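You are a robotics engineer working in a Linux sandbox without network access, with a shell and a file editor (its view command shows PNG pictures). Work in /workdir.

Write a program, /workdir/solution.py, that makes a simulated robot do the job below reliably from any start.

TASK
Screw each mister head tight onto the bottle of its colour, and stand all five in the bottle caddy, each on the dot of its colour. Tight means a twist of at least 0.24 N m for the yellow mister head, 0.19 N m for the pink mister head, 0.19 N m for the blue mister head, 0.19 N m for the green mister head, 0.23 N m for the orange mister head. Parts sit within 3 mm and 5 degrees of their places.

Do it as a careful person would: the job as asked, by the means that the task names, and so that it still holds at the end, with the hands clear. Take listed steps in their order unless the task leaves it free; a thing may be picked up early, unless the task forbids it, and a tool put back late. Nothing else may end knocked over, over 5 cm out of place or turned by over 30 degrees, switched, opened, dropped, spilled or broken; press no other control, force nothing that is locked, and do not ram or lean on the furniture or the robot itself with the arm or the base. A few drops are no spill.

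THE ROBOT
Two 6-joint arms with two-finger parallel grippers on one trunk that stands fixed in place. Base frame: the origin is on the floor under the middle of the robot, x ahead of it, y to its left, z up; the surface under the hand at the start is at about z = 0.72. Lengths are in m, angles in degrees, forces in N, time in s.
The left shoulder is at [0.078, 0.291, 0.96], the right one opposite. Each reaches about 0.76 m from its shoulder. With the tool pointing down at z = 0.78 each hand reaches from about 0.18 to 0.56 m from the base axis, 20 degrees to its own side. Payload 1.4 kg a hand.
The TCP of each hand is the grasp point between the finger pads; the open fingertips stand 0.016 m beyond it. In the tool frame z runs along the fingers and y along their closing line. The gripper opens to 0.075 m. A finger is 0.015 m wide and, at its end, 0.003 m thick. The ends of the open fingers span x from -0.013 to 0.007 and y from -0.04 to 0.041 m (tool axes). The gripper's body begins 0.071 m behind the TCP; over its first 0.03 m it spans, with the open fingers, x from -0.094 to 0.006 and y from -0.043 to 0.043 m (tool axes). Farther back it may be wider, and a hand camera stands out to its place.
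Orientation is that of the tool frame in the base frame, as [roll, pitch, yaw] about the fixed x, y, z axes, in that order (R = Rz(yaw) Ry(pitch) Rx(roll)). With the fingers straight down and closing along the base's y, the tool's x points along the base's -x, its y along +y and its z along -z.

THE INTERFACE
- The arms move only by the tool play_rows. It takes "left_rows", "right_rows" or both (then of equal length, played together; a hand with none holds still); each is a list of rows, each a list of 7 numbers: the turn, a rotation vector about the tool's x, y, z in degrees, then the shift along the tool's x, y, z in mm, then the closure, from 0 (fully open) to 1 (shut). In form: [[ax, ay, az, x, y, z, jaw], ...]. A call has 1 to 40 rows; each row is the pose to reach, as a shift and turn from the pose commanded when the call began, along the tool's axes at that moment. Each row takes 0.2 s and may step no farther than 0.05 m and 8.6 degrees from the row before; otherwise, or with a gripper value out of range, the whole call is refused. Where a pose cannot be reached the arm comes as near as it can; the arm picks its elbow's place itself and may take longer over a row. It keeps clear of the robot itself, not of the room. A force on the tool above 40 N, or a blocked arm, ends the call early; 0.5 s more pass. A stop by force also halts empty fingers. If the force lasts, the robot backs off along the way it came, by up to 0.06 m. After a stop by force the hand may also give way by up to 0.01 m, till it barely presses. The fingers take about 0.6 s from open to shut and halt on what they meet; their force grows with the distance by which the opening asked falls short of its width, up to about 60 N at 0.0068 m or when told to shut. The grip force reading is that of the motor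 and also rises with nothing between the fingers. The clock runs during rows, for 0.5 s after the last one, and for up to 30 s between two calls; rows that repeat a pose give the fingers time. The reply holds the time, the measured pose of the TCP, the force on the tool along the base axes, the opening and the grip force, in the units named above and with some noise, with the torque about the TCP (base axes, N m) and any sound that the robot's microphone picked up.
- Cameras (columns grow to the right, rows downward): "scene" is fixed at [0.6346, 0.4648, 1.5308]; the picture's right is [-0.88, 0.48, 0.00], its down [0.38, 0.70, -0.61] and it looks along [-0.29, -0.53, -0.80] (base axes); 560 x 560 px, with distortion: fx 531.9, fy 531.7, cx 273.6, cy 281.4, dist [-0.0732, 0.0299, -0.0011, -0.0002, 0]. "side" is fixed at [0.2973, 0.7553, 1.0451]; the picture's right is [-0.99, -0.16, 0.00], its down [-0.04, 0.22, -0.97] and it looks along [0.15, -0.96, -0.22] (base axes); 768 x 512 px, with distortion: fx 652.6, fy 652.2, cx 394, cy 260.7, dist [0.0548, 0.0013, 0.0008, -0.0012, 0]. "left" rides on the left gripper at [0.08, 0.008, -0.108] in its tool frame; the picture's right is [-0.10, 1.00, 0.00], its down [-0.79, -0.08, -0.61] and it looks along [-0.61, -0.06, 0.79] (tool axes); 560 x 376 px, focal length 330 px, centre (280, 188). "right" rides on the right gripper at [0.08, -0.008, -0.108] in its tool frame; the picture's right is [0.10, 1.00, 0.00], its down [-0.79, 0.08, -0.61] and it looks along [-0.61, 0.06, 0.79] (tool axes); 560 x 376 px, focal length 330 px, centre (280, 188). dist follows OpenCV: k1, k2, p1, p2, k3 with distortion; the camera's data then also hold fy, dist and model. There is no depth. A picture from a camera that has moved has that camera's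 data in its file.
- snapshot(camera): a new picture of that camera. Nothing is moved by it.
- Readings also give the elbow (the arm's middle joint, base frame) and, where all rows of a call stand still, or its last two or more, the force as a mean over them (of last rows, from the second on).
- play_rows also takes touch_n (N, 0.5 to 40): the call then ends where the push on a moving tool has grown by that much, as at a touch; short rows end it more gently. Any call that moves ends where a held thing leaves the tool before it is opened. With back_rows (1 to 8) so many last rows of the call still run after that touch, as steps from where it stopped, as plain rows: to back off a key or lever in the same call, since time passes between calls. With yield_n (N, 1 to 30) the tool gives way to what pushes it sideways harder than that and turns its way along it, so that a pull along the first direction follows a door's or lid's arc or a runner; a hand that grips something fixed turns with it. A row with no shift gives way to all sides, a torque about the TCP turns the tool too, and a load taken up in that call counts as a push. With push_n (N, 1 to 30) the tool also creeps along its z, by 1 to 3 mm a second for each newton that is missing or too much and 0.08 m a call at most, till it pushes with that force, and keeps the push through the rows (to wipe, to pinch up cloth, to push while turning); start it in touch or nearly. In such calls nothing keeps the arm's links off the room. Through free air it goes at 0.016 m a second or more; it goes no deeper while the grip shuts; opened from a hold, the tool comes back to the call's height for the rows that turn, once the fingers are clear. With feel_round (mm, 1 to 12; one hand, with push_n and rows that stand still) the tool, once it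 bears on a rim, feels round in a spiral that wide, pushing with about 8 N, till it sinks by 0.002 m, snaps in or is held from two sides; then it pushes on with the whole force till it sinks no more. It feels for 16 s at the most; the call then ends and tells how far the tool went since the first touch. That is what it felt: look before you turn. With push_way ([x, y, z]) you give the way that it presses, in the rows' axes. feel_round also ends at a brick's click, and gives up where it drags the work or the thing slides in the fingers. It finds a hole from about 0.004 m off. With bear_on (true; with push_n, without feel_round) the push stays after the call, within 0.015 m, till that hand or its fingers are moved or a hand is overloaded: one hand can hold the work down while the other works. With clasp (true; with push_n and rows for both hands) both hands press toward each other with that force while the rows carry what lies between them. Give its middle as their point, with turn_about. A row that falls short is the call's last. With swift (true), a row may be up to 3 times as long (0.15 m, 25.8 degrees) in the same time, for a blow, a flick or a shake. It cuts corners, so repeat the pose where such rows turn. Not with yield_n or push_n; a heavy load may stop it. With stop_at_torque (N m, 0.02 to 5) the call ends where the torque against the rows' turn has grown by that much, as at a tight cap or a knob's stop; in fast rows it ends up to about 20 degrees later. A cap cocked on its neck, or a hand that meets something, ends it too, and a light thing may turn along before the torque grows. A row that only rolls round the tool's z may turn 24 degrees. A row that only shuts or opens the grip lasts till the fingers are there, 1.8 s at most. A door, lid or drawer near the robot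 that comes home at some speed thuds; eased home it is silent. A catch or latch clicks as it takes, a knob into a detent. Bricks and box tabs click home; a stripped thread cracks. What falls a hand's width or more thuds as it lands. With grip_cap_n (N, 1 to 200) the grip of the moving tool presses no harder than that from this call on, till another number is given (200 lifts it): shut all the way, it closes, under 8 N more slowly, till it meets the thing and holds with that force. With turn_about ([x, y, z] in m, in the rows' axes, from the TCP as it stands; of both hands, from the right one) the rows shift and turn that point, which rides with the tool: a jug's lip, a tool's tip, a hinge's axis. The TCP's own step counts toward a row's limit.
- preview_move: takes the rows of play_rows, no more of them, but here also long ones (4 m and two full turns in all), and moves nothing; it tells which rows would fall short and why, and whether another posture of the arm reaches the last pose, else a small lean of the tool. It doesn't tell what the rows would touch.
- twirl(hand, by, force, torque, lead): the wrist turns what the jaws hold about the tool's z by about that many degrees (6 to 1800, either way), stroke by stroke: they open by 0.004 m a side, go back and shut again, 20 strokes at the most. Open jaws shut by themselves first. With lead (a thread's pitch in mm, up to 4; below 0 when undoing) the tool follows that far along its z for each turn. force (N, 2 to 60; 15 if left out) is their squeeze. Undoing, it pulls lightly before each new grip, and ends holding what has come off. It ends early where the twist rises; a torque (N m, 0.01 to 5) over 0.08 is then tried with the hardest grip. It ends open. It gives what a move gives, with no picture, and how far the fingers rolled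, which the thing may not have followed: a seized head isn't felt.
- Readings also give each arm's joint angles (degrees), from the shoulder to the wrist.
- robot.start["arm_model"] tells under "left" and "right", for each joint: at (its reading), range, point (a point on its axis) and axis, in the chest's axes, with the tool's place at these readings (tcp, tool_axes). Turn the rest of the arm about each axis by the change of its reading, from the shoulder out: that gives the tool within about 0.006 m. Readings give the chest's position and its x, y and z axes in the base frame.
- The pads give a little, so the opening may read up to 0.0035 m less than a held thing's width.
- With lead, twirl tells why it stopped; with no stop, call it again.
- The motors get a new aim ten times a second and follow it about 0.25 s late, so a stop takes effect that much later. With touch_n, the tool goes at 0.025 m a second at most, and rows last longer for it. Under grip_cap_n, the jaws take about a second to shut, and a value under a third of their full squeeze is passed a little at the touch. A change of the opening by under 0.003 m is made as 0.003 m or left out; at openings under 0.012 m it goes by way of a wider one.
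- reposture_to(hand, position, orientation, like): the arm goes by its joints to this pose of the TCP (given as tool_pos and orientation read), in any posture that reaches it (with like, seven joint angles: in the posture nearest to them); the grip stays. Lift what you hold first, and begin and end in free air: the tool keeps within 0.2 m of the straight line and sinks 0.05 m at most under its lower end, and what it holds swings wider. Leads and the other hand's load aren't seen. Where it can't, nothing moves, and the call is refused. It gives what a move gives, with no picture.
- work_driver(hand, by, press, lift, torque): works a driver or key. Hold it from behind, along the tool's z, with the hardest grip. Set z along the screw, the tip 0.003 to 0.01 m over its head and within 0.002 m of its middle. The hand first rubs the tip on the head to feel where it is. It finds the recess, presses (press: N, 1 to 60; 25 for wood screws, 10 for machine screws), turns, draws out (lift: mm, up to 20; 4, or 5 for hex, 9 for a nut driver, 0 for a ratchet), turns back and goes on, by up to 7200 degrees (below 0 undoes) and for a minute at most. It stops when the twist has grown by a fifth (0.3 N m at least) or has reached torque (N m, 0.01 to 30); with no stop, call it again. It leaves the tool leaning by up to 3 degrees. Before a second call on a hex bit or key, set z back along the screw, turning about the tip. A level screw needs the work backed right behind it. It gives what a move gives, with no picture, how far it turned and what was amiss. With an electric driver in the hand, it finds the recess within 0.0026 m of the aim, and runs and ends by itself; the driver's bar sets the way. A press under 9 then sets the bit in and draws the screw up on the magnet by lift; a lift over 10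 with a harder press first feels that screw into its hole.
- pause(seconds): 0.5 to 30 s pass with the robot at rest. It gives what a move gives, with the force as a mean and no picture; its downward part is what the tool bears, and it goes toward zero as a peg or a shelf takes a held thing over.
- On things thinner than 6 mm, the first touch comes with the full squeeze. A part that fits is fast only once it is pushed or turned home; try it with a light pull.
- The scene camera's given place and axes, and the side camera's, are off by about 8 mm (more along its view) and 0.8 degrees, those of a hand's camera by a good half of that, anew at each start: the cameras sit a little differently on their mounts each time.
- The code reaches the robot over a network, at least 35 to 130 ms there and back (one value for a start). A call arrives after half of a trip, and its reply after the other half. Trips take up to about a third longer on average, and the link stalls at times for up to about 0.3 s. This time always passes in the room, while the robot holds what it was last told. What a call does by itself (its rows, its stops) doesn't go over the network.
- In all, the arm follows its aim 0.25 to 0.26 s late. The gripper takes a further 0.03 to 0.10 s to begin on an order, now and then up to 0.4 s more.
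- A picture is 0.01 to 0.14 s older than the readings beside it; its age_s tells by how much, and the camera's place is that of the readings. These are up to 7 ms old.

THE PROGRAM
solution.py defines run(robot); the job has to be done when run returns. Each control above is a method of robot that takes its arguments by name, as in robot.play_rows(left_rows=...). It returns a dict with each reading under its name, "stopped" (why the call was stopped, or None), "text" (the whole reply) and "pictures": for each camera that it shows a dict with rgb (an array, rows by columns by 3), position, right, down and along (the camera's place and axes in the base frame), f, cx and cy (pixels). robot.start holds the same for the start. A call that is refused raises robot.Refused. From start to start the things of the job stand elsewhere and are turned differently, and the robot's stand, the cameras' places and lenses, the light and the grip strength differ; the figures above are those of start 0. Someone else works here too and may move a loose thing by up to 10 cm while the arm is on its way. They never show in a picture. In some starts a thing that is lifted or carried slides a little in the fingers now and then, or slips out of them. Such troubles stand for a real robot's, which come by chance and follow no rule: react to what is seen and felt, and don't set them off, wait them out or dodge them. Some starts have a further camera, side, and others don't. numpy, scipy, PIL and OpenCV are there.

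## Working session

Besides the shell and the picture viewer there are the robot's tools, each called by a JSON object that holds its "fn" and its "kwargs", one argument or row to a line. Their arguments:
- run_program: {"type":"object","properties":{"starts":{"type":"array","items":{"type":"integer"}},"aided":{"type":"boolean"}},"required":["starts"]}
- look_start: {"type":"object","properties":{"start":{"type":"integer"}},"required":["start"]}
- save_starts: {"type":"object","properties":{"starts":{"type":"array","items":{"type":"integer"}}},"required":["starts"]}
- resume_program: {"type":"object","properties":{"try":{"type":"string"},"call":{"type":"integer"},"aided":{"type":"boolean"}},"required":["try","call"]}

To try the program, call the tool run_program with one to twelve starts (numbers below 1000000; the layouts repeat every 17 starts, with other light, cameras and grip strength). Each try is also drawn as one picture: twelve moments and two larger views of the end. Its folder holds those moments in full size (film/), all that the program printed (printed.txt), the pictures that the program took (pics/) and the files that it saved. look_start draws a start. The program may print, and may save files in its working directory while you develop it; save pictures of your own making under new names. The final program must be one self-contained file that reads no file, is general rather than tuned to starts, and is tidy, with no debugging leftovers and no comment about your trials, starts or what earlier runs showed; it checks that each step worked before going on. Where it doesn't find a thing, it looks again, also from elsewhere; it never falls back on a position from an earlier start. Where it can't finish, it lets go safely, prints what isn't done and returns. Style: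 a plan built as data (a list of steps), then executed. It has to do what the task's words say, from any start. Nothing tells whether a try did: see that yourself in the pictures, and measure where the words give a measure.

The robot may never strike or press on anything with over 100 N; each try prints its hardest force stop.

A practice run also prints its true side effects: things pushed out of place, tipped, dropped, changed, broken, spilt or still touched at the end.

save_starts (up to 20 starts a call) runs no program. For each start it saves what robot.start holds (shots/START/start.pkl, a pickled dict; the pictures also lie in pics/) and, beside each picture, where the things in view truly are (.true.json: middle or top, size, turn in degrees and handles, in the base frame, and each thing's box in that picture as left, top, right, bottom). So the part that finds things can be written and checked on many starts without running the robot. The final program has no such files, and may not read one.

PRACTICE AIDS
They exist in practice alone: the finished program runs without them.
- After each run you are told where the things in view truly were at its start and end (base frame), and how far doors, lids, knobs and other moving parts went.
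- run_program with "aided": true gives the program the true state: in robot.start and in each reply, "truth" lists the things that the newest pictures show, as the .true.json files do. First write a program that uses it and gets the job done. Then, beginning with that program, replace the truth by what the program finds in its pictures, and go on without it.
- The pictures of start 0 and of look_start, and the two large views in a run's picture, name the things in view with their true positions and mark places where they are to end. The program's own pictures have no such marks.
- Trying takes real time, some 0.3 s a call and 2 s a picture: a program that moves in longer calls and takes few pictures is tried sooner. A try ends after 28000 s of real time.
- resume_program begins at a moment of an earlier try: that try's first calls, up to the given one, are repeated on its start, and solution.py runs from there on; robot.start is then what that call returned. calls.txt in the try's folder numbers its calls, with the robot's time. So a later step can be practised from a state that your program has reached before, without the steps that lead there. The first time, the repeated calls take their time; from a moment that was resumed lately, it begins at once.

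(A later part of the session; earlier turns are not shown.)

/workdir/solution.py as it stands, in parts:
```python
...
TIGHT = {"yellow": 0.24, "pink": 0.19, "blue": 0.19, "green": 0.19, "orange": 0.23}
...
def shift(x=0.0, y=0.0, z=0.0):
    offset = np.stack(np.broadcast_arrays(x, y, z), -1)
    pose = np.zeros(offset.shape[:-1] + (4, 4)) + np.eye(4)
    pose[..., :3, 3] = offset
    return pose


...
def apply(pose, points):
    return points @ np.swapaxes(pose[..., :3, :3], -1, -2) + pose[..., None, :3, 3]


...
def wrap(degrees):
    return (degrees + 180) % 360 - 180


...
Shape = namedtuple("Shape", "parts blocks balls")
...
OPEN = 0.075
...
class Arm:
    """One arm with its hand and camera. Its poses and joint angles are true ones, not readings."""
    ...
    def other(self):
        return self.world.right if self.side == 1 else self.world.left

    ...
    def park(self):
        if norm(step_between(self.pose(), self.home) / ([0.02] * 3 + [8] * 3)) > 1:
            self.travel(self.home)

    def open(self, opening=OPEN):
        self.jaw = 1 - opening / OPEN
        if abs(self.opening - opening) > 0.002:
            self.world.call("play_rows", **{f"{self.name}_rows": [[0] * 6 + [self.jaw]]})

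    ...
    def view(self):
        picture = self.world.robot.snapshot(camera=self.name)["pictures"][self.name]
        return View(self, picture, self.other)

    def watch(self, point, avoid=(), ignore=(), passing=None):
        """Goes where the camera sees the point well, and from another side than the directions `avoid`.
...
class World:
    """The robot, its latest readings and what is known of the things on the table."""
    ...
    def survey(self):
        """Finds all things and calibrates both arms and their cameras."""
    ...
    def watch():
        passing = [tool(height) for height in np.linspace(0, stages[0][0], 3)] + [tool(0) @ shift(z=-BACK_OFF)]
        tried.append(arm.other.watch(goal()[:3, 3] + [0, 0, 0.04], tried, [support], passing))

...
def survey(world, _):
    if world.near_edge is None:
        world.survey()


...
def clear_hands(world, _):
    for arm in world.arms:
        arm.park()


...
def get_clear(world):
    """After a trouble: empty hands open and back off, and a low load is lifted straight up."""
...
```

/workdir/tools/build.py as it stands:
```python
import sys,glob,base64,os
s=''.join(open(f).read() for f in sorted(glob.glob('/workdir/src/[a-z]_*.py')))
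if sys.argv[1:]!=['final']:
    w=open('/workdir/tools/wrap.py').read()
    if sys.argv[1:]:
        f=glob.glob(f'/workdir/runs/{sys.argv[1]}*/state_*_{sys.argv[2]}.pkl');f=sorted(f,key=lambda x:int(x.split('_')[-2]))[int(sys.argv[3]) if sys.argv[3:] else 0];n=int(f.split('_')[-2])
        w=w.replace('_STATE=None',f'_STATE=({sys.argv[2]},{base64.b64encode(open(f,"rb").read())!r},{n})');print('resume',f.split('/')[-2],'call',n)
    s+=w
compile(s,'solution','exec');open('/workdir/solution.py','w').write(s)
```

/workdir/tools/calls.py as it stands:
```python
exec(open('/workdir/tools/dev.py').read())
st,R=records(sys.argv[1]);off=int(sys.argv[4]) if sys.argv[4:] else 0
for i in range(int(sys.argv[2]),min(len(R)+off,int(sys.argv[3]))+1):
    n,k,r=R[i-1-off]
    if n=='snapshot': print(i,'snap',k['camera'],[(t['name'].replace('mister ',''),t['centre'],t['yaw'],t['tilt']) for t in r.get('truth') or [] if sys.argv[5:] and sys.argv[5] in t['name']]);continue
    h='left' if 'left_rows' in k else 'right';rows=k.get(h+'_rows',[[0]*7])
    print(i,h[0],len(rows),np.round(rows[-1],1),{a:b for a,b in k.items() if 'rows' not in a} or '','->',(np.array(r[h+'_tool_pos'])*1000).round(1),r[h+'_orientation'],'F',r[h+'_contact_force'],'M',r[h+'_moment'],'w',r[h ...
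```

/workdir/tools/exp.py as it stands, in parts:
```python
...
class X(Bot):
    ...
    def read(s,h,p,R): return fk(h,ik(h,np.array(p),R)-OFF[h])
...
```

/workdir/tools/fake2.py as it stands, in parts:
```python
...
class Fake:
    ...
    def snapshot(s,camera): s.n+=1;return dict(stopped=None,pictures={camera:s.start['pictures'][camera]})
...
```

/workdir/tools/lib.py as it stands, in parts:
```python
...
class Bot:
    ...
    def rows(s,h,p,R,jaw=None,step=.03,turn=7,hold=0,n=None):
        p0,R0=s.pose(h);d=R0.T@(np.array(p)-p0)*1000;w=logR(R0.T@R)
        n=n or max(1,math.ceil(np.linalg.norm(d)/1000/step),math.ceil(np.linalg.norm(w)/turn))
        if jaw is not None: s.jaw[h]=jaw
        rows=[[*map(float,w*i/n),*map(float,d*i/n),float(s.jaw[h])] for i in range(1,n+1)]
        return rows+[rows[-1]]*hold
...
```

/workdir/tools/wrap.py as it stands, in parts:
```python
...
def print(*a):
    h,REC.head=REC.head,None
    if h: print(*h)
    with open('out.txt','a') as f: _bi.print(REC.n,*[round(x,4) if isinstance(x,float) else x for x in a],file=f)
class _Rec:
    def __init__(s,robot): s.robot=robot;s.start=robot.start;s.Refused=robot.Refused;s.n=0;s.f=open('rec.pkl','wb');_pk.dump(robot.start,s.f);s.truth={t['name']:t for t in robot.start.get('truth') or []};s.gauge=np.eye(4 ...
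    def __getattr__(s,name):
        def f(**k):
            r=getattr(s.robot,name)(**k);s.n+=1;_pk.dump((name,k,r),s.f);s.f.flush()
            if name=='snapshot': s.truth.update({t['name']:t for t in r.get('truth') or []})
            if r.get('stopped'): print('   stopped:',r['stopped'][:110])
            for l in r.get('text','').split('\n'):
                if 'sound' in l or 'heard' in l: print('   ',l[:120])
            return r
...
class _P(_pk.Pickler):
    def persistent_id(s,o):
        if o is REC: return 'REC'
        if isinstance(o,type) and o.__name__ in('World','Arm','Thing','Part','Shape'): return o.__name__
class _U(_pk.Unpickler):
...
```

```bash
cd /workdir; python tools/calls.py 018_start204 436 464 0 orange | cut -c1-260; echo; python tools/calls.py 018_start208 36 47 0 yellow | cut -c1-260; echo;  python tools/calls.py 018_start202 369 378 0 green | cut -c1-260; echo; python tools/calls.py 018_start203 453 459 0 orange | cut -c1-260
```

```text
436 r 19 [  -8.3   51.2  110.   257.7   78.6 -317.2    0.4]  -> [ 247.1 -401.9  977.5] [179.8, -1.7, -179.7] F [0.5, -0.6, -1.1] M [-0.02, 0.0, 0.01] w 0.0421 
437 l 14 [  1.1  -3.1 -76.7 -31.8 143.2  38.    0.4]  -> [432.7 248.3 859.8] [-178.2, -1.1, -115.2] F [-1.0, -0.4, 0.7] M [0.0, 0.04, 0.01] w 0.0419 
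438 l 1 [0.  0.  0.  0.  0.  0.  0.2]  -> [432.2 248.4 859.3] [-178.2, -1.2, -115.0] F [1.2, 0.3, 0.4] M [0.0, 0.01, -0.01] w 0.06 
439 snap left [('orange bottle', [0.428, 0.247, 0.766], -102.0, 0), ('orange head', [0.394, -0.133, 0.794], 90.0, 0)]
440 l 8 [ 0.2 -0.3 -1.   0.3  3.2 57.1  0.2] {'touch_n': 18} -> [430.1 247.5 802.9] [-177.9, -0.7, -113.9] F [0.3, 0.2, -0.3] M [0.03, 0.02, -0.01] w 0.06 
441 l 2 [0. 0. 0. 0. 0. 0. 1.] {'grip_cap_n': 40} -> [430.  247.8 802.9] [-178.0, -0.7, -113.9] F [-0.1, 0.0, 1.6] M [0.04, 0.02, -0.01] w 0.0296 
442 l 5 [  0.   -0.    0.    0.5  -1.3 -45.    1. ]  -> [431.  247.  844.7] [-178.0, -0.8, -114.0] F [-0.1, 0.2, -0.8] M [-0.01, -0.01, 0.0] w 0.005 stopped in row 5 (left hand): the held thing left the tool; 
443 l 1 [0.  0.  0.  0.  0.  0.  0.4]  -> [430.9 246.9 844.7] [-178.1, -0.8, -114.0] F [-0.2, 0.9, 0.8] M [-0.04, 0.01, -0.01] w 0.0421 
444 l 7 [ -0.    0.   -0.    0.9  -1.5 -55.    0.4]  -> [430.  246.3 897.9] [-178.2, -0.9, -114.1] F [-0.3, 0.3, -0.9] M [0.01, -0.01, 0.01] w 0.0421 
445 l 4 [  0.1   0.1 -20.   -1.9  -0.6  -1.5   0.4]  -> [431.  249.9 899.9] [-178.6, -1.5, -94.4] F [1.2, -0.1, 0.1] M [0.02, 0.01, -0.01] w 0.0421 
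446 l 1 [0.  0.  0.  0.  0.  0.  0.2]  -> [430.9 249.9 900. ] [-178.4, -1.5, -94.2] F [1.6, -0.3, -0.2] M [0.0, 0.05, -0.01] w 0.0602 
447 snap left [('orange bottle', [0.429, 0.247, 0.766], -103.0, 0), ('orange head', [0.394, -0.133, 0.794], 90.0, 0)]
448 l 1 [0. 0. 0. 0. 0. 0. 0.]  -> [431.9 249.1 901.2] [-178.3, -1.5, -94.3] F [-1.9, -0.1, -0.4] M [0.01, 0.01, -0.01] w 0.075 
449 l 14 [ 45.   10.8  68.2 -55.7  65.5  16.5   0. ]  -> [370.2 308.9 880. ] [-136.8, 15.5, -159.5] F [1.4, 0.9, 0.1] M [0.02, 0.04, -0.01] w 0.075 
450 snap left [('orange bottle', [0.429, 0.247, 0.766], -103.0, 0), ('orange head', [0.394, -0.133, 0.794], 90.0, 0)]
451 l 11 [-44.5  -2.2 -46.9 -28.9 -33.3  74.8   0. ]  -> [432.  250.9 858.7] [-177.2, -0.7, -116.8] F [-1.1, -0.7, 0.3] M [-0.02, -0.01, 0.0] w 0.075 
452 l 1 [0.  0.  0.  0.  0.  0.  0.2]  -> [431.1 251.3 856.9] [-177.3, -0.7, -116.5] F [-0.2, 0.8, -0.6] M [-0.01, -0.01, -0.04] w 0.0603 
453 snap left [('orange bottle', [0.429, 0.247, 0.766], -103.0, 0), ('orange head', [0.394, -0.133, 0.794], 90.0, 0)]
454 l 8 [-0.7  0.1 -1.7  2.2  0.7 54.9  0.2] {'touch_n': 18} -> [432.1 245.8 805.8] [-178.1, -0.9, -115.1] F [-0.1, -0.6, 1.2] M [-0.01, 0.02, -0.03] w 0.0603 
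455 l 3 [ 0.1  0.  -0.3 -1.7  1.6  3.6  0.2]  -> [430.7 247.7 801.4] [-178.2, -1.0, -114.7] F [-0.4, 0.0, 0.9] M [0.01, 0.01, -0.02] w 0.0603 
456 l 2 [0. 0. 0. 0. 0. 0. 1.] {'grip_cap_n': 40} -> [430.8 247.8 801.2] [-178.2, -0.9, -114.5] F [-0.1, -0.4, 1.5] M [0.02, 0.01, -0.03] w 0.0301 
457 l 5 [  0.   -0.    0.    0.7  -1.2 -45.    1. ]  -> [432.3 247.  844.5] [-178.3, -0.9, -114.6] F [-0.1, 0.6, -1.8] M [0.01, -0.01, -0.01] w 0.0301 
458 l 22 [ -0.1   2.   62.2 300.9  43.6  -0.4   1. ]  -> [438.4 247.4 937.2] [-178.3, -0.9, -114.4] F [1.4, -0.7, 0.8] M [0.02, 0.02, 0.02] w 0.0018 stopped in row 4 (left hand): the held thing left the tool; 
459 l 1 [0.  0.  0.  0.  0.  0.  0.4]  -> [438.3 247.1 936.7] [-178.3, -0.9, -114.5] F [-0.5, 0.4, 0.9] M [0.0, 0.0, 0.01] w 0.0418 
460 l 7 [  0.   -0.    0.    0.9  -1.5 -55.    0.4]  -> [438.2 246.2 992.3] [-178.1, -0.8, -114.5] F [-1.4, 0.4, -0.4] M [-0.02, -0.04, 0.0] w 0.0418 
461 l 10 [ 5.8 -8.4 60.2  5.2  9.8  1.3  0.4]  -> [426.  246.  990.4] [-177.5, 10.5, -174.3] F [1.4, 0.6, 0.4] M [-0.01, 0.03, 0.0] w 0.0418 
462 l 1 [0.  0.  0.  0.  0.  0.  0.2]  -> [427.1 246.6 991.3] [-177.5, 10.8, -174.2] F [-1.7, 0.9, 0.0] M [-0.02, 0.01, 0.0] w 0.0597 
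463 snap left [('orange bottle', [0.506, 0.259, 0.749], -82.0, 87), ('orange head', [0.394, -0.133, 0.794], 90.0, 0)]
464 l 1 [0. 0. 0. 0. 0. 0. 0.]  -> [427.1 246.5 991.4] [-177.5, 10.8, -174.2] F [0.9, 0.5, -0.7] M [0.02, 0.05, 0.01] w 0.0747 

36 snap left [('yellow bottle', [0.342, 0.258, 0.766], -99.0, 0), ('yellow head', [0.407, -0.195, 0.794], -97.0, 0)]
37 l 8 [-0.2 -0.2  0.3 -3.8  6.7 56.3  0.2] {'touch_n': 18} -> [343.  256.6 800.2] [-176.5, -2.7, 152.2] F [0.0, 0.1, -0.8] M [0.02, 0.0, 0.02] w 0.0601 
38 l 2 [-0.2 -0.1  0.4  1.3 -0.2 -0.6  0.2]  -> [341.5 256.7 799.8] [-176.7, -2.7, 152.0] F [2.0, -0.7, -0.1] M [0.0, 0.0, 0.02] w 0.0601 
39 l 2 [0. 0. 0. 0. 0. 0. 1.] {'grip_cap_n': 40} -> [342.4 257.5 800.5] [-176.7, -2.6, 151.7] F [1.4, 0.9, 1.8] M [-0.06, 0.03, -0.03] w 0.0304 
40 l 5 [  0.   -0.    0.    2.   -2.5 -44.9   1. ]  -> [340.7 257.8 844.4] [-176.7, -2.6, 151.7] F [0.2, 0.2, -1.3] M [-0.02, -0.03, 0.01] w 0.0304 
41 l 13 [  -2.4    0.4  -52.8  -56.1 -257.     9.3    1. ]  -> [329.9 164.5 865.5] [-178.4, -3.8, 170.3] F [-1.4, 1.2, 0.3] M [0.01, -0.02, -0.02] w 0.0 stopped in row 5 (left hand): the held thing left the tool; 
42 l 1 [0.  0.  0.  0.  0.  0.  0.4]  -> [329.7 164.8 865.3] [-178.3, -3.8, 170.3] F [-0.2, 0.3, -0.4] M [-0.01, 0.02, 0.0] w 0.0421 
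43 l 7 [  0.   -0.    0.    3.7  -1.3 -54.8   0.4]  -> [330.7 164.3 919. ] [-178.3, -3.8, 170.3] F [-0.4, -0.1, -1.7] M [0.01, -0.02, 0.02] w 0.0421 
44 l 12 [  0.3   0.  -80.1   1.4  -2.4  -0.4   0.4]  -> [328.  163.2 920.2] [176.5, -2.5, -109.9] F [1.5, -0.1, -0.2] M [0.01, -0.01, 0.02] w 0.0421 
45 l 1 [0.  0.  0.  0.  0.  0.  0.2]  -> [328.4 162.8 920.7] [176.5, -2.5, -109.8] F [0.8, 0.5, -0.5] M [0.0, 0.0, -0.04] w 0.0601 
46 snap left [('yellow bottle', [0.285, 0.123, 0.749], -38.0, 87), ('yellow head', [0.407, -0.195, 0.794], -97.0, 0)]
47 l 1 [0. 0. 0. 0. 0. 0. 0.]  -> [328.3 162.8 920.6] [176.5, -2.5, -109.8] F [0.5, -0.2, -0.6] M [-0.01, 0.0, -0.01] w 0.0749 

369 snap right [('green bottle', [0.299, 0.001, 0.766], -150.0, 0), ('green head', [0.346, -0.194, 0.794], -86.0, 0)]
370 r 8 [-0.1  0.1 -0.5 -0.  -4.1 56.2  0.4] {'touch_n': 18} -> [ 346.1 -204.9  844.7] [178.1, -2.1, 92.3] F [0.3, 1.2, 1.7] M [0.02, -0.04, -0.04] w 0.0422 
371 r 2 [-0.2 -0.  -0.5  0.7  1.1 -1.   0.4]  -> [ 345.4 -204.2  844.6] [178.0, -1.9, 92.7] F [-0.3, -0.5, 0.6] M [0.01, -0.01, 0.01] w 0.0422 
372 r 2 [-0.1  0.2 -0.1 -0.   1.8 -1.1  0.4]  -> [ 349.1 -203.4  845.7] [177.7, -2.0, 92.9] F [-1.4, -0.3, 0.4] M [-0.01, 0.01, 0.01] w 0.0422 
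373 r 2 [ 0.2  0.1  0.1 -0.7 -1.9 -0.2  0.4]  -> [ 347.4 -204.   845.7] [177.8, -2.0, 92.9] F [1.3, 0.1, -0.1] M [0.01, -0.01, -0.02] w 0.0422 
374 r 2 [0. 0. 0. 0. 0. 0. 1.] {'grip_cap_n': 60} -> [ 346.2 -204.4  845. ] [177.9, -2.0, 92.8] F [-0.6, 1.0, -0.3] M [0.01, -0.01, -0.02] w 0.018 
375 r 9 [ -0.   -0.   -0.    2.4   3.  -90.1   1. ]  -> [ 346.8 -204.9  935.1] [177.9, -2.0, 92.7] F [-0.7, 0.6, -0.9] M [-0.02, 0.01, 0.03] w 0.018 
376 r 16 [  -0.2    1.5 -109.6   81.4  -39.3   -5.9    1. ]  -> [ 313.2 -148.5  946. ] [176.9, 0.5, 160.7] F [-1.3, -0.9, -1.1] M [-0.01, 0.0, -0.01] w 0.0 stopped in row 11 (right hand): the held thing left the tool
377 r 1 [0.  0.  0.  0.  0.  0.  0.4]  -> [ 313.3 -148.3  946.1] [176.8, 0.5, 160.7] F [0.7, 0.0, -0.4] M [-0.02, -0.02, -0.02] w 0.0422 
378 r 7 [  0.   -0.   -0.   -0.6   2.3 -55.    0.4]  -> [ 314.1 -149.1 1001.2] [176.7, 0.6, 160.5] F [-0.2, -1.4, 0.1] M [-0.01, -0.01, -0.01] w 0.0422 

453 snap right [('orange bottle', [0.294, -0.003, 0.766], -123.0, 0), ('orange head', [0.331, -0.137, 0.794], 87.0, 0)]
454 r 8 [ 0.  -0.1 -0.4 -2.9 -1.9 53.1  0.4] {'touch_n': 18} -> [ 334.6 -122.3  848.2] [-178.6, -1.6, -93.4] F [0.0, 0.6, 0.5] M [-0.03, 0.01, 0.0] w 0.0421 
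455 r 2 [ 0.   0.  -0.1  0.1  2.3  1.5  0.4]  -> [ 332.7 -122.1  846.3] [-178.7, -1.7, -93.2] F [-0.7, -0.8, 0.5] M [0.0, 0.01, 0.0] w 0.0421 
456 r 2 [0. 0. 0. 0. 0. 0. 1.] {'grip_cap_n': 60} -> [ 331.8 -123.   844.9] [-178.6, -1.6, -93.2] F [0.8, 0.6, 1.0] M [0.01, -0.02, 0.0] w 0.0179 
457 r 9 [ -0.    0.   -0.    2.6  -2.9 -90.1   1. ]  -> [ 333.3 -122.2  898.3] [-178.3, -1.4, -93.2] F [0.2, 0.6, -1.0] M [0.02, 0.01, 0.0] w 0.0 stopped in row 5 (right hand): the held thing left the tool;
458 r 1 [0.  0.  0.  0.  0.  0.  0.4]  -> [ 333.6 -122.3  897.8] [-178.3, -1.3, -93.2] F [-0.1, 1.6, 0.1] M [0.03, -0.01, 0.03] w 0.0417 
459 r 7 [ -0.    0.   -0.    1.6  -1.7 -55.    0.4]  -> [ 333.4 -122.9  951.6] [-178.4, -1.4, -93.2] F [0.9, 0.5, -0.6] M [-0.03, 0.01, -0.02] w 0.0417 
```

```bash
cd /workdir; cat tools/ed.py; python - <<'E'
exec(open('/workdir/tools/ed.py').read())
w=open('tools/wrap.py').read()
w=w.replace("""            r=getattr(s.robot,name)(**k);s.n+=1;_pk.dump((name,k,r),s.f);s.f.flush()
""","""            d=s.drop
            if d and name=='play_rows' and d[0].load and d[0].name+'_rows' in k and 'push_n' not in k:
                key=d[0].name+'_rows';rows=[list(x) for x in k[key]];i=max(0,int(d[1]/.2));d[1]-=.2*len(rows)+.5
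                if i<len(rows):
                    s.drop=None;rows=rows[:i+3]
                    for x in rows[i:]: x[6]=max(0,1-(d[0].opening+.02)/OPEN)
                    print('   INJECT drop of',d[0].load,'row',i);f(**{**k,key:rows})
                    return dict(f(**{key:[[0]*6+[1.]]*2}),stopped='the held thing left the tool')
            r=getattr(s.robot,name)(**k);s.n+=1;_pk.dump((name,k,r),s.f);s.f.flush()
""").replace("s.live=0;","s.live=0;s.drop=None;")
open('tools/wrap.py','w').write(w)
E
cat > e10.py <<'E'

def _exp(robot):
    w=World(robot);w.survey()
    g=np.random.default_rng(int(abs(robot.start['left_tool_pos'][0])*1e6)+int(abs(robot.start['right_tool_pos'][1])*1e5))
    hold=Arm.hold;want=[None]
    def _hold(a,t):
        hold(a,t)
        if t.kind==want[0]: REC.drop=[a,{'bottle':g.uniform(1.2,3.5),'head':g.uniform(1.6,4.5),'mister':g.uniform(1.5,4.5)}[t.kind]];want[0]=None
    Arm.hold=_hold
    kinds=list(g.permutation(['bottle','head','head','mister',g.choice(['bottle','mister'])]))
    for colour,kind in zip(TIGHT,kinds):
        want[0]=kind;REC.drop=None
        try:
            for a in (bring_bottle,seat_head,start_thread,tighten,stand_in_caddy): a(w,colour)
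            continue
        except Trouble as t:
            print('trouble',t)
            if 'slipped' not in str(t): break
            kind=str(t).split()[2]
        try:
            th=w.things[kind,colour];at=th.pose
            get_clear(w);clear_hands(w,None)
            robot.snapshot(camera='scene');ts=[REC.truth[f'{colour} mister {k}'] for k in {'mister':('bottle','head')}.get(kind,(kind,))]
            print('DROP',kind,colour,at[:3,3],[(t['centre'],t['yaw'],t['tilt']) for t in ts])
            c=np.mean([t['centre'] for t in ts],0)
            if c[2]<.7: del w.things[kind,colour];continue
            c=apply(inv(REC.gauge),c[None])[0];shape=th.shape
            th.pose=shift(*c);th.shape=Shape([],np.array([[0,0,0,.06,.06,.04,.06]]),shape.balls)
            views,tried=[],[]
            for a in (w.left,w.right):
                a.other.park();a.open()
                for _ in range(2):
                    with contextlib.suppress(Trouble):
                        tried.append(a.watch(c+g.normal(0,[.02,.02,0]),tried,[th]));views.append(a.view())
            with open(f'drop_{colour}.pkl','wb') as f: _P(f).dump((w,views,kind,colour,at,shape,dict(REC.truth),REC.gauge))
            del w.things[kind,colour];w.fixed_blocks=np.vstack([w.fixed_blocks,[*c,.05,.05,.04,.05]])
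        except Trouble as t:
            print('trouble2',t);break
_run=_exp
E
python tools/build.py; sed -i "s/('World','Arm','Thing','Part','Shape')/('World','Arm','Thing','Part','Shape','View')/" tools/wrap.py; python tools/build.py; cat e10.py >> solution.py; python -c "
compile(open('/workdir/solution.py').read(),'s','exec')"; cp -r src /workdir/src_v18
```

```text
def sub(f,a,b):
    f=[x for x in __import__('glob').glob('/workdir/src/'+f+'_*.py')][0]
    s=open(f).read();assert s.count(a)==1,(f,a,s.count(a));open(f,'w').write(s.replace(a,b))
```

{"fn": "run_program", "kwargs": {
  "starts": [301,302,303,304,305,306,307,308,309,310],
  "aided": true
}}

```text
start 301: the program ran to its end; ended at 372 s after 178 calls; force stops 0; side effects: mi yellow on the floor; mi yellow head on the floor; picture: runs/019_start301/film.png
truly, at the start (base frame, m): bottle caddy middle [0.406, 0.053, 0.74], turned -88.0 degrees; yellow mister bottle middle [0.34, 0.254, 0.766], turned -88.0 degrees; pink mister bottle middle [0.576, 0.226, 0.766], turned -69.0 degrees; blue mister bottle middle [0.263, 0.205, 0.766], turned -97.0 degrees; green mister bottle middle [0.488, 0.251, 0.766], turned -97.0 degrees; orange mister bottle middle [0.414, 0.208, 0.766], turned -81.0 degrees; yellow mister head middle [0.469, -0.175, 0.794], turned -83.0 degrees; pink mister head middle [0.338, -0.145, 0.794], turned 97.0 degrees; blue mister head middle [0.504, -0.124, 0.794], turned 97.0 degrees; green mister head middle [0.385, -0.186, 0.794], turned -83.0 degrees; orange mister head middle [0.421, -0.134, 0.794], turned 97.0 degrees; screen cloth middle [0.501, -0.467, 0.741], its own corners [[0.494, -0.351, 0.721], [0.483, -0.453, 0.721], [0.431, -0.604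, 0.721], [0.548, -0.413, 0.747]], 26% lying open; battery pack middle [0.418, 0.407, 0.736], turned -90.0 degrees; white arcade button middle [0.513, 0.385, 0.734], turned -90.0 degrees; drip stand middle [0.424, -0.157, 0.768], turned -83.0 degrees; blue arcade button middle [0.483, 0.445, 0.734], turned -90.0 degrees
truly, at the end (base frame, m): bottle caddy middle [0.406, 0.053, 0.74], turned -88.0 degrees; yellow mister bottle middle [0.221, -0.103, 0.07], turned -164.0 degrees; pink mister bottle middle [0.576, 0.226, 0.766], turned -69.0 degrees; blue mister bottle middle [0.263, 0.205, 0.766], turned -97.0 degrees; green mister bottle middle [0.488, 0.251, 0.766], turned -97.0 degrees; orange mister bottle middle [0.414, 0.208, 0.766], turned -81.0 degrees; yellow mister head middle [0.232, -0.121, 0.049], turned -165.0 degrees; pink mister head middle [0.338, -0.145, 0.794], turned 97.0 degrees; blue mister head middle [0.504, -0.124, 0.794], turned 97.0 degrees; green mister head middle [0.385, -0.186, 0.794], turned -83.0 degrees; orange mister head middle [0.421, -0.134, 0.794], turned 97.0 degrees; white arcade button middle [0.578, 0.385, 0.734], turned -90.0 degrees; white arcade button middle [0.513, 0.385, 0.734], turned -90.0 degrees; yellow arcade button middle [0.548, 0.445, 0.734], turned -90.0 degrees; blue arcade button middle [0.483, 0.445, 0.734], turned -90.0 degrees; purple arcade button middle [0.613, 0.445, 0.734], turned -90.0 degrees

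start 302: the program ran to its end; ended at 403 s after 208 calls; force stops 0; side effects: mi green head on the floor; picture: runs/019_start302/film.png
truly, at the start (base frame, m): bottle caddy middle [0.387, 0.037, 0.74], turned -92.0 degrees; yellow mister bottle middle [0.342, 0.258, 0.766], turned -99.0 degrees; pink mister bottle middle [0.558, 0.131, 0.766], turned -93.0 degrees; blue mister bottle middle [0.265, 0.23, 0.766], turned -84.0 degrees; green mister bottle middle [0.538, 0.238, 0.766], turned -76.0 degrees; orange mister bottle middle [0.447, 0.239, 0.766], turned -92.0 degrees; yellow mister head middle [0.525, -0.194, 0.794], turned -83.0 degrees; pink mister head middle [0.394, -0.164, 0.794], turned 97.0 degrees; blue mister head middle [0.56, -0.143, 0.794], turned 97.0 degrees; green mister head middle [0.441, -0.205, 0.794], turned -83.0 degrees; orange mister head middle [0.477, -0.154, 0.794], turned 97.0 degrees; battery cover middle [0.414, 0.498, 0.727], turned -90.0 degrees; battery pack middle [0.418, 0.407, 0.736], turned -90.0 degrees; blue arcade button middle [0.483, 0.445, 0.734], turned -90.0 degrees; red arcade button middle [0.483, 0.509, 0.734], turned -90.0 degrees; screen cloth middle [0.501, -0.467, 0.741], its own corners [[0.494, -0.351, 0.721], [0.483, -0.453, 0.721], [0.431, -0.604, 0.721], [0.548, -0.413, 0.747]], 26% lying open
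truly, at the end (base frame, m): bottle caddy middle [0.387, 0.037, 0.74], turned -92.0 degrees; yellow mister bottle middle [0.27, -0.004, 0.766], turned -67.0 degrees; pink mister bottle middle [-0.085, -0.394, 0.029], turned 46.0 degrees; blue mister bottle middle [0.327, 0.308, 0.749], turned 104.0 degrees; green mister bottle middle [0.258, -0.073, 0.766], turned -164.0 degrees; orange mister bottle middle [0.345, 0.109, 0.767], turned -85.0 degrees; yellow mister head middle [0.589, -0.015, 0.738], turned 133.0 degrees; pink mister head middle [-0.056, -0.392, 0.022], turned -113.0 degrees; blue mister head middle [0.56, -0.143, 0.794], turned 97.0 degrees; green mister head middle [-0.043, -0.439, 0.027], turned 179.0 degrees; orange mister head middle [0.477, -0.154, 0.794], turned 97.0 degrees; battery pack middle [0.418, 0.407, 0.736], turned -90.0 degrees; battery cover middle [0.414, 0.498, 0.727], turned -90.0 degrees; blue arcade button middle [0.483, 0.445, 0.734], turned -90.0 degrees; red arcade button middle [0.483, 0.509, 0.734], turned -90.0 degrees; white arcade button middle [0.513, 0.385, 0.734], turned -90.0 degrees

start 303: the program ran to its end; ended at 436 s after 225 calls; force stops 0; side effects: none; picture: runs/019_start303/film.png
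truly, at the start (base frame, m): bottle caddy middle [0.396, 0.038, 0.74], turned -86.0 degrees; yellow mister bottle middle [0.342, 0.258, 0.766], turned -99.0 degrees; pink mister bottle middle [0.55, 0.111, 0.766], turned -77.0 degrees; blue mister bottle middle [0.25, 0.224, 0.766], turned -86.0 degrees; green mister bottle middle [0.497, 0.264, 0.766], turned -121.0 degrees; orange mister bottle middle [0.412, 0.234, 0.766], turned -90.0 degrees; yellow mister head middle [0.48, -0.195, 0.794], turned -95.0 degrees; pink mister head middle [0.359, -0.138, 0.794], turned 85.0 degrees; blue mister head middle [0.526, -0.151, 0.794], turned 85.0 degrees; green mister head middle [0.397, -0.188, 0.794], turned -95.0 degrees; orange mister head middle [0.442, -0.145, 0.794], turned 85.0 degrees; screen cloth middle [0.501, -0.467, 0.741], its own corners [[0.494, -0.351, 0.721], [0.483, -0.453, 0.721], [0.431, -0.604, 0.721], [0.548, -0.413, 0.747]], 26% lying open; drip stand middle [0.441, -0.168, 0.768], turned -95.0 degrees; battery pack middle [0.418, 0.407, 0.736], turned -90.0 degrees; white arcade button middle [0.513, 0.385, 0.734], turned -90.0 degrees; mister leaflet middle [0.714, 0.011, 0.853], turned -92.0 degrees
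truly, at the end (base frame, m): bottle caddy middle [0.396, 0.038, 0.74], turned -86.0 degrees; yellow mister bottle middle [0.495, 0.039, 0.028], turned 46.0 degrees; pink mister bottle middle [0.295, 0.001, 0.766], turned -164.0 degrees; blue mister bottle middle [0.252, 0.144, 0.749], turned -44.0 degrees; green mister bottle middle [0.247, -0.029, 0.766], turned -166.0 degrees; orange mister bottle middle [0.352, 0.264, 0.749], turned -172.0 degrees; yellow mister head middle [0.503, 0.011, 0.022], turned 41.0 degrees; pink mister head middle [0.359, -0.138, 0.794], turned 86.0 degrees; blue mister head middle [0.526, -0.151, 0.794], turned 85.0 degrees; green mister head middle [0.406, -0.192, 0.794], turned -137.0 degrees; orange mister head middle [0.443, -0.144, 0.794], turned 87.0 degrees; battery pack middle [0.418, 0.407, 0.736], turned -90.0 degrees; white arcade button middle [0.513, 0.385, 0.734], turned -90.0 degrees; battery cover middle [0.414, 0.498, 0.727], turned -90.0 degrees; blue arcade button middle [0.483, 0.445, 0.734], turned -90.0 degrees; white arcade button middle [0.578, 0.385, 0.734], turned -90.0 degrees

start 304: the program ran to its end; ended at 490 s after 259 calls; force stops 0; side effects: none; picture: runs/019_start304/film.png
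truly, at the start (base frame, m): bottle caddy middle [0.44, 0.032, 0.74], turned -91.0 degrees; yellow mister bottle middle [0.342, 0.258, 0.766], turned -99.0 degrees; pink mister bottle middle [0.558, 0.142, 0.766], turned -95.0 degrees; blue mister bottle middle [0.264, 0.264, 0.766], turned -83.0 degrees; green mister bottle middle [0.543, 0.226, 0.766], turned -89.0 degrees; orange mister bottle middle [0.436, 0.206, 0.766], turned -87.0 degrees; yellow mister head middle [0.429, -0.189, 0.794], turned -86.0 degrees; pink mister head middle [0.301, -0.15, 0.794], turned 94.0 degrees; blue mister head middle [0.468, -0.139, 0.794], turned 94.0 degrees; green mister head middle [0.346, -0.194, 0.794], turned -86.0 degrees; orange mister head middle [0.385, -0.145, 0.794], turned 94.0 degrees; drip stand middle [0.386, -0.168, 0.768], turned -86.0 degrees; battery pack middle [0.418, 0.407, 0.736], turned -90.0 degrees; battery cover middle [0.414, 0.498, 0.727], turned -90.0 degrees; blue arcade button middle [0.483, 0.445, 0.734], turned -90.0 degrees; red arcade button middle [0.483, 0.509, 0.734], turned -90.0 degrees
truly, at the end (base frame, m): bottle caddy middle [0.44, 0.032, 0.74], turned -91.0 degrees; yellow mister bottle middle [0.311, 0.002, 0.766], turned -35.0 degrees; pink mister bottle middle [-0.109, -0.609, 0.028], turned 88.0 degrees; blue mister bottle middle [0.241, -0.028, 0.766], turned -34.0 degrees; green mister bottle middle [0.338, -0.09, 0.751], turned 79.0 degrees; orange mister bottle middle [0.357, 0.194, 0.749], turned -83.0 degrees; yellow mister head middle [0.41, -0.131, 0.791], turned 88.0 degrees; pink mister head middle [-0.085, -0.592, 0.022], turned -80.0 degrees; blue mister head middle [0.442, -0.125, 0.748], turned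 86.0 degrees; green mister head middle [0.309, -0.091, 0.759], turned 65.0 degrees; orange mister head middle [0.385, -0.145, 0.794], turned 94.0 degrees; battery pack middle [0.418, 0.407, 0.736], turned -90.0 degrees; battery cover middle [0.414, 0.498, 0.727], turned -90.0 degrees; drip stand middle [0.386, -0.168, 0.768], turned -86.0 degrees; blue arcade button middle [0.483, 0.445, 0.734], turned -90.0 degrees; white arcade button middle [0.513, 0.385, 0.734], turned -90.0 degrees

start 305: the program ran to its end; ended at 429 s after 234 calls; force stops 0; side effects: none; picture: runs/019_start305/film.png
truly, at the start (base frame, m): bottle caddy middle [0.463, 0.032, 0.74], turned -86.0 degrees; yellow mister bottle middle [0.342, 0.258, 0.766], turned -99.0 degrees; pink mister bottle middle [0.564, 0.192, 0.766], turned -88.0 degrees; blue mister bottle middle [0.258, 0.219, 0.766], turned -82.0 degrees; green mister bottle middle [0.487, 0.258, 0.766], turned -99.0 degrees; orange mister bottle middle [0.414, 0.208, 0.766], turned -81.0 degrees; yellow mister head middle [0.371, -0.185, 0.794], turned -93.0 degrees; pink mister head middle [0.247, -0.133, 0.794], turned 87.0 degrees; blue mister head middle [0.415, -0.141, 0.794], turned 87.0 degrees; green mister head middle [0.287, -0.181, 0.794], turned -93.0 degrees; orange mister head middle [0.331, -0.137, 0.794], turned 87.0 degrees; drip stand middle [0.33, -0.16, 0.768], turned -93.0 degrees; battery pack middle [0.418, 0.407, 0.736], turned -90.0 degrees; white arcade button middle [0.513, 0.385, 0.734], turned -90.0 degrees; blue arcade button middle [0.483, 0.445, 0.734], turned -90.0 degrees
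truly, at the end (base frame, m): bottle caddy middle [0.463, 0.032, 0.74], turned -86.0 degrees; yellow mister bottle middle [0.319, -0.043, 0.749], turned 156.0 degrees; pink mister bottle middle [0.342, -0.089, 0.758], turned -55.0 degrees; blue mister bottle middle [0.253, -0.001, 0.766], turned -68.0 degrees; green mister bottle middle [0.466, 0.239, 0.766], turned -82.0 degrees; orange mister bottle middle [0.414, 0.208, 0.766], turned -81.0 degrees; yellow mister head middle [0.297, -0.062, 0.747], turned -24.0 degrees; pink mister head middle [0.321, -0.11, 0.755], turned 102.0 degrees; blue mister head middle [0.416, -0.14, 0.794], turned 88.0 degrees; green mister head middle [0.287, -0.181, 0.794], turned -93.0 degrees; orange mister head middle [0.331, -0.137, 0.794], turned 88.0 degrees; white arcade button middle [0.513, 0.385, 0.734], turned -90.0 degrees; battery pack middle [0.418, 0.407, 0.736], turned -90.0 degrees; white arcade button middle [0.578, 0.385, 0.734], turned -90.0 degrees; blue arcade button middle [0.483, 0.445, 0.734], turned -90.0 degrees; yellow arcade button middle [0.548, 0.445, 0.734], turned -90.0 degrees

start 306: the program ran to its end; ended at 430 s after 241 calls; force stops 0; side effects: none; picture: runs/019_start306/film.png
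truly, at the start (base frame, m): bottle caddy middle [0.396, 0.046, 0.74], turned -99.0 degrees; yellow mister bottle middle [0.342, 0.258, 0.766], turned -99.0 degrees; pink mister bottle middle [0.544, 0.097, 0.766], turned -114.0 degrees; blue mister bottle middle [0.257, 0.256, 0.766], turned -94.0 degrees; green mister bottle middle [0.544, 0.228, 0.766], turned -100.0 degrees; orange mister bottle middle [0.428, 0.247, 0.766], turned -102.0 degrees; yellow mister head middle [0.435, -0.18, 0.794], turned -90.0 degrees; pink mister head middle [0.31, -0.132, 0.794], turned 90.0 degrees; blue mister head middle [0.478, -0.133, 0.794], turned 90.0 degrees; green mister head middle [0.351, -0.179, 0.794], turned -90.0 degrees; orange mister head middle [0.394, -0.133, 0.794], turned 90.0 degrees; battery pack middle [0.418, 0.407, 0.736], turned -90.0 degrees; battery cover middle [0.414, 0.498, 0.727], turned -90.0 degrees; screen cloth middle [0.501, -0.467, 0.741], its own corners [[0.494, -0.351, 0.721], [0.483, -0.453, 0.721], [0.431, -0.604, 0.721], [0.548, -0.413, 0.747]], 26% lying open; blue arcade button middle [0.483, 0.445, 0.734], turned -90.0 degrees; red arcade button middle [0.483, 0.509, 0.734], turned -90.0 degrees
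truly, at the end (base frame, m): bottle caddy middle [0.396, 0.046, 0.74], turned -99.0 degrees; yellow mister bottle middle [-0.467, -0.203, 0.029], turned 93.0 degrees; pink mister bottle middle [0.242, -0.346, 0.029], turned 39.0 degrees; blue mister bottle middle [0.27, -0.002, 0.766], turned -78.0 degrees; green mister bottle middle [0.585, 0.152, 0.749], turned -89.0 degrees; orange mister bottle middle [0.429, 0.247, 0.766], turned -103.0 degrees; yellow mister head middle [-0.495, -0.213, 0.023], turned 84.0 degrees; pink mister head middle [0.267, -0.361, 0.023], turned -147.0 degrees; blue mister head middle [0.479, -0.134, 0.794], turned 89.0 degrees; green mister head middle [0.351, -0.179, 0.794], turned -90.0 degrees; orange mister head middle [0.394, -0.133, 0.794], turned 90.0 degrees; battery pack middle [0.418, 0.407, 0.736], turned -90.0 degrees; white arcade button middle [0.513, 0.385, 0.734], turned -90.0 degrees; drip stand middle [0.394, -0.156, 0.768], turned -90.0 degrees; battery cover middle [0.414, 0.498, 0.727], turned -90.0 degrees; mister leaflet middle [0.717, 0.058, 0.853], turned -93.0 degrees

start 307: the program ran to its end; ended at 530 s after 284 calls; force stops 0; side effects: none; picture: runs/019_start307/film.png
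truly, at the start (base frame, m): bottle caddy middle [0.438, 0.045, 0.74], turned -89.0 degrees; yellow mister bottle middle [0.342, 0.258, 0.766], turned -99.0 degrees; pink mister bottle middle [0.57, 0.211, 0.766], turned -99.0 degrees; blue mister bottle middle [0.263, 0.213, 0.766], turned -67.0 degrees; green mister bottle middle [0.487, 0.258, 0.766], turned -99.0 degrees; orange mister bottle middle [0.414, 0.208, 0.766], turned -81.0 degrees; yellow mister head middle [0.487, -0.189, 0.794], turned -79.0 degrees; pink mister head middle [0.354, -0.168, 0.794], turned 101.0 degrees; blue mister head middle [0.519, -0.135, 0.794], turned 101.0 degrees; green mister head middle [0.404, -0.205, 0.794], turned -79.0 degrees; orange mister head middle [0.437, -0.151, 0.794], turned 101.0 degrees; battery pack middle [0.418, 0.407, 0.736], turned -90.0 degrees; battery cover middle [0.414, 0.498, 0.727], turned -90.0 degrees; blue arcade button middle [0.483, 0.445, 0.734], turned -90.0 degrees; red arcade button middle [0.483, 0.509, 0.734], turned -90.0 degrees; screen cloth middle [0.501, -0.467, 0.741], its own corners [[0.494, -0.351, 0.721], [0.483, -0.453, 0.721], [0.431, -0.604, 0.721], [0.548, -0.413, 0.747]], 26% lying open
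truly, at the end (base frame, m): bottle caddy middle [0.438, 0.045, 0.74], turned -89.0 degrees; yellow mister bottle middle [0.408, -0.063, 0.029], turned 75.0 degrees; pink mister bottle middle [0.278, -0.001, 0.766], turned -84.0 degrees; blue mister bottle middle [0.341, 0.0, 0.766], turned -23.0 degrees; green mister bottle middle [0.31, -0.083, 0.749], turned 66.0 degrees; orange mister bottle middle [0.269, 0.134, 0.749], turned -12.0 degrees; yellow mister head middle [0.386, -0.044, 0.022], turned -106.0 degrees; pink mister head middle [0.354, -0.167, 0.794], turned 101.0 degrees; blue mister head middle [0.346, -0.012, 0.795], turned 116.0 degrees; green mister head middle [0.33, -0.105, 0.751], turned 70.0 degrees; orange mister head middle [0.437, -0.151, 0.794], turned 101.0 degrees; battery pack middle [0.418, 0.407, 0.736], turned -90.0 degrees; battery cover middle [0.414, 0.498, 0.727], turned -90.0 degrees; blue arcade button middle [0.483, 0.445, 0.734], turned -90.0 degrees; red arcade button middle [0.483, 0.509, 0.734], turned -90.0 degrees; white arcade button middle [0.513, 0.385, 0.734], turned -90.0 degrees

start 308: the program ran to its end; ended at 345 s after 183 calls; force stops 0; side effects: none; picture: runs/019_start308/film.png
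truly, at the start (base frame, m): bottle caddy middle [0.381, 0.044, 0.74], turned -99.0 degrees; yellow mister bottle middle [0.342, 0.258, 0.766], turned -99.0 degrees; pink mister bottle middle [0.574, 0.098, 0.766], turned -96.0 degrees; blue mister bottle middle [0.257, 0.232, 0.766], turned -72.0 degrees; green mister bottle middle [0.548, 0.183, 0.766], turned -69.0 degrees; orange mister bottle middle [0.413, 0.207, 0.766], turned -90.0 degrees; yellow mister head middle [0.495, -0.178, 0.794], turned -80.0 degrees; pink mister head middle [0.363, -0.153, 0.794], turned 100.0 degrees; blue mister head middle [0.528, -0.125, 0.794], turned 100.0 degrees; green mister head middle [0.412, -0.192, 0.794], turned -80.0 degrees; orange mister head middle [0.446, -0.139, 0.794], turned 100.0 degrees; battery pack middle [0.418, 0.407, 0.736], turned -90.0 degrees; battery cover middle [0.414, 0.498, 0.727], turned -90.0 degrees; blue arcade button middle [0.483, 0.445, 0.734], turned -90.0 degrees; red arcade button middle [0.483, 0.509, 0.734], turned -90.0 degrees; screen cloth middle [0.501, -0.467, 0.741], its own corners [[0.494, -0.351, 0.721], [0.483, -0.453, 0.721], [0.431, -0.604, 0.721], [0.548, -0.413, 0.747]], 26% lying open
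truly, at the end (base frame, m): bottle caddy middle [0.381, 0.044, 0.74], turned -99.0 degrees; yellow mister bottle middle [0.397, -0.104, 0.029], turned 118.0 degrees; pink mister bottle middle [0.425, 0.105, 0.774], turned -178.0 degrees; blue mister bottle middle [0.269, -0.002, 0.766], turned -57.0 degrees; green mister bottle middle [0.251, 0.056, 0.766], turned -9.0 degrees; orange mister bottle middle [0.413, 0.207, 0.766], turned -90.0 degrees; yellow mister head middle [0.426, -0.108, 0.022], turned 109.0 degrees; pink mister head middle [0.362, -0.153, 0.794], turned 102.0 degrees; blue mister head middle [0.329, -0.034, 0.784], turned -10.0 degrees; green mister head middle [0.418, -0.199, 0.75], turned 104.0 degrees; orange mister head middle [0.45, -0.136, 0.794], turned 123.0 degrees; drip stand middle [0.449, -0.162, 0.768], turned -80.0 degrees; battery pack middle [0.418, 0.407, 0.736], turned -90.0 degrees; battery cover middle [0.414, 0.498, 0.727], turned -90.0 degrees; blue arcade button middle [0.483, 0.445, 0.734], turned -90.0 degrees; red arcade button middle [0.483, 0.509, 0.734], turned -90.0 degrees

start 309: the program ran to its end; ended at 453 s after 232 calls; force stops 0; side effects: none; picture: runs/019_start309/film.png
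truly, at the start (base frame, m): bottle caddy middle [0.39, 0.032, 0.74], turned -68.0 degrees; yellow mister bottle middle [0.342, 0.258, 0.766], turned -99.0 degrees; pink mister bottle middle [0.574, 0.24, 0.766], turned -67.0 degrees; blue mister bottle middle [0.258, 0.233, 0.766], turned -89.0 degrees; green mister bottle middle [0.487, 0.258, 0.766], turned -99.0 degrees; orange mister bottle middle [0.414, 0.208, 0.766], turned -81.0 degrees; yellow mister head middle [0.521, -0.203, 0.794], turned -94.0 degrees; pink mister head middle [0.398, -0.148, 0.794], turned 86.0 degrees; blue mister head middle [0.566, -0.159, 0.794], turned 86.0 degrees; green mister head middle [0.437, -0.197, 0.794], turned -94.0 degrees; orange mister head middle [0.482, -0.153, 0.794], turned 86.0 degrees; screen cloth middle [0.501, -0.467, 0.741], its own corners [[0.494, -0.351, 0.721], [0.483, -0.453, 0.721], [0.431, -0.604, 0.721], [0.548, -0.413, 0.747]], 26% lying open; battery pack middle [0.418, 0.407, 0.736], turned -90.0 degrees; drip stand middle [0.481, -0.177, 0.768], turned -94.0 degrees; white arcade button middle [0.513, 0.385, 0.734], turned -90.0 degrees; blue arcade button middle [0.483, 0.445, 0.734], turned -90.0 degrees
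truly, at the end (base frame, m): bottle caddy middle [0.39, 0.033, 0.74], turned -68.0 degrees; yellow mister bottle middle [0.335, 0.068, 0.766], turned -4.0 degrees; pink mister bottle middle [0.178, 0.662, 0.749], turned 122.0 degrees; blue mister bottle middle [0.254, 0.001, 0.766], turned -168.0 degrees; green mister bottle middle [-0.189, -0.352, 0.028], turned -73.0 degrees; orange mister bottle middle [0.303, -0.038, 0.766], turned -36.0 degrees; yellow mister head middle [0.521, -0.203, 0.794], turned -94.0 degrees; pink mister head middle [0.399, -0.148, 0.794], turned 85.0 degrees; blue mister head middle [0.506, -0.088, 0.731], turned -89.0 degrees; green mister head middle [-0.16, -0.355, 0.022], turned 109.0 degrees; orange mister head middle [0.482, -0.153, 0.794], turned 86.0 degrees; drip stand middle [0.481, -0.177, 0.768], turned -94.0 degrees; screen cloth middle [0.501, -0.467, 0.741], its own corners [[0.494, -0.351, 0.721], [0.483, -0.453, 0.721], [0.431, -0.604, 0.721], [0.548, -0.413, 0.747]], 26% lying open; battery pack middle [0.418, 0.407, 0.736], turned -90.0 degrees; battery cover middle [0.414, 0.498, 0.727], turned -90.0 degrees; blue arcade button middle [0.483, 0.445, 0.734], turned -90.0 degrees

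start 310: the program ran to its end; ended at 490 s after 270 calls; force stops 0; side effects: mi yellow head on the floor; picture: runs/019_start310/film.png
truly, at the start (base frame, m): bottle caddy middle [0.395, 0.04, 0.74], turned -98.0 degrees; yellow mister bottle middle [0.342, 0.258, 0.766], turned -99.0 degrees; pink mister bottle middle [0.561, 0.144, 0.766], turned -100.0 degrees; blue mister bottle middle [0.263, 0.247, 0.766], turned -75.0 degrees; green mister bottle middle [0.494, 0.237, 0.766], turned -117.0 degrees; orange mister bottle middle [0.414, 0.208, 0.766], turned -81.0 degrees; yellow mister head middle [0.407, -0.195, 0.794], turned -97.0 degrees; pink mister head middle [0.288, -0.133, 0.794], turned 83.0 degrees; blue mister head middle [0.455, -0.154, 0.794], turned 83.0 degrees; green mister head middle [0.324, -0.184, 0.794], turned -97.0 degrees; orange mister head middle [0.371, -0.143, 0.794], turned 83.0 degrees; battery pack middle [0.418, 0.407, 0.736], turned -90.0 degrees; battery cover middle [0.414, 0.498, 0.727], turned -90.0 degrees; screen cloth middle [0.501, -0.467, 0.741], its own corners [[0.494, -0.351, 0.721], [0.483, -0.453, 0.721], [0.431, -0.604, 0.721], [0.548, -0.413, 0.747]], 26% lying open; blue arcade button middle [0.483, 0.445, 0.734], turned -90.0 degrees; red arcade button middle [0.483, 0.509, 0.734], turned -90.0 degrees
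truly, at the end (base frame, m): bottle caddy middle [0.395, 0.04, 0.74], turned -98.0 degrees; yellow mister bottle middle [0.268, -0.002, 0.766], turned -26.0 degrees; pink mister bottle middle [0.22, 0.043, 0.766], turned -134.0 degrees; blue mister bottle middle [0.057, 0.326, 0.028], turned 56.0 degrees; green mister bottle middle [0.337, -0.092, 0.776], turned 5.0 degrees; orange mister bottle middle [0.26, 0.16, 0.749], turned -5.0 degrees; yellow mister head middle [0.3, -0.551, 0.058], turned -4.0 degrees; pink mister head middle [0.206, -0.04, 0.738], turned 28.0 degrees; blue mister head middle [0.077, 0.304, 0.022], turned 68.0 degrees; green mister head middle [0.332, -0.121, 0.778], turned 81.0 degrees; orange mister head middle [0.371, -0.144, 0.794], turned 82.0 degrees; battery pack middle [0.418, 0.407, 0.736], turned -90.0 degrees; battery cover middle [0.414, 0.498, 0.727], turned -90.0 degrees; blue arcade button middle [0.483, 0.445, 0.734], turned -90.0 degrees; red arcade button middle [0.483, 0.509, 0.734], turned -90.0 degrees; white arcade button middle [0.513, 0.385, 0.734], turned -90.0 degrees
```

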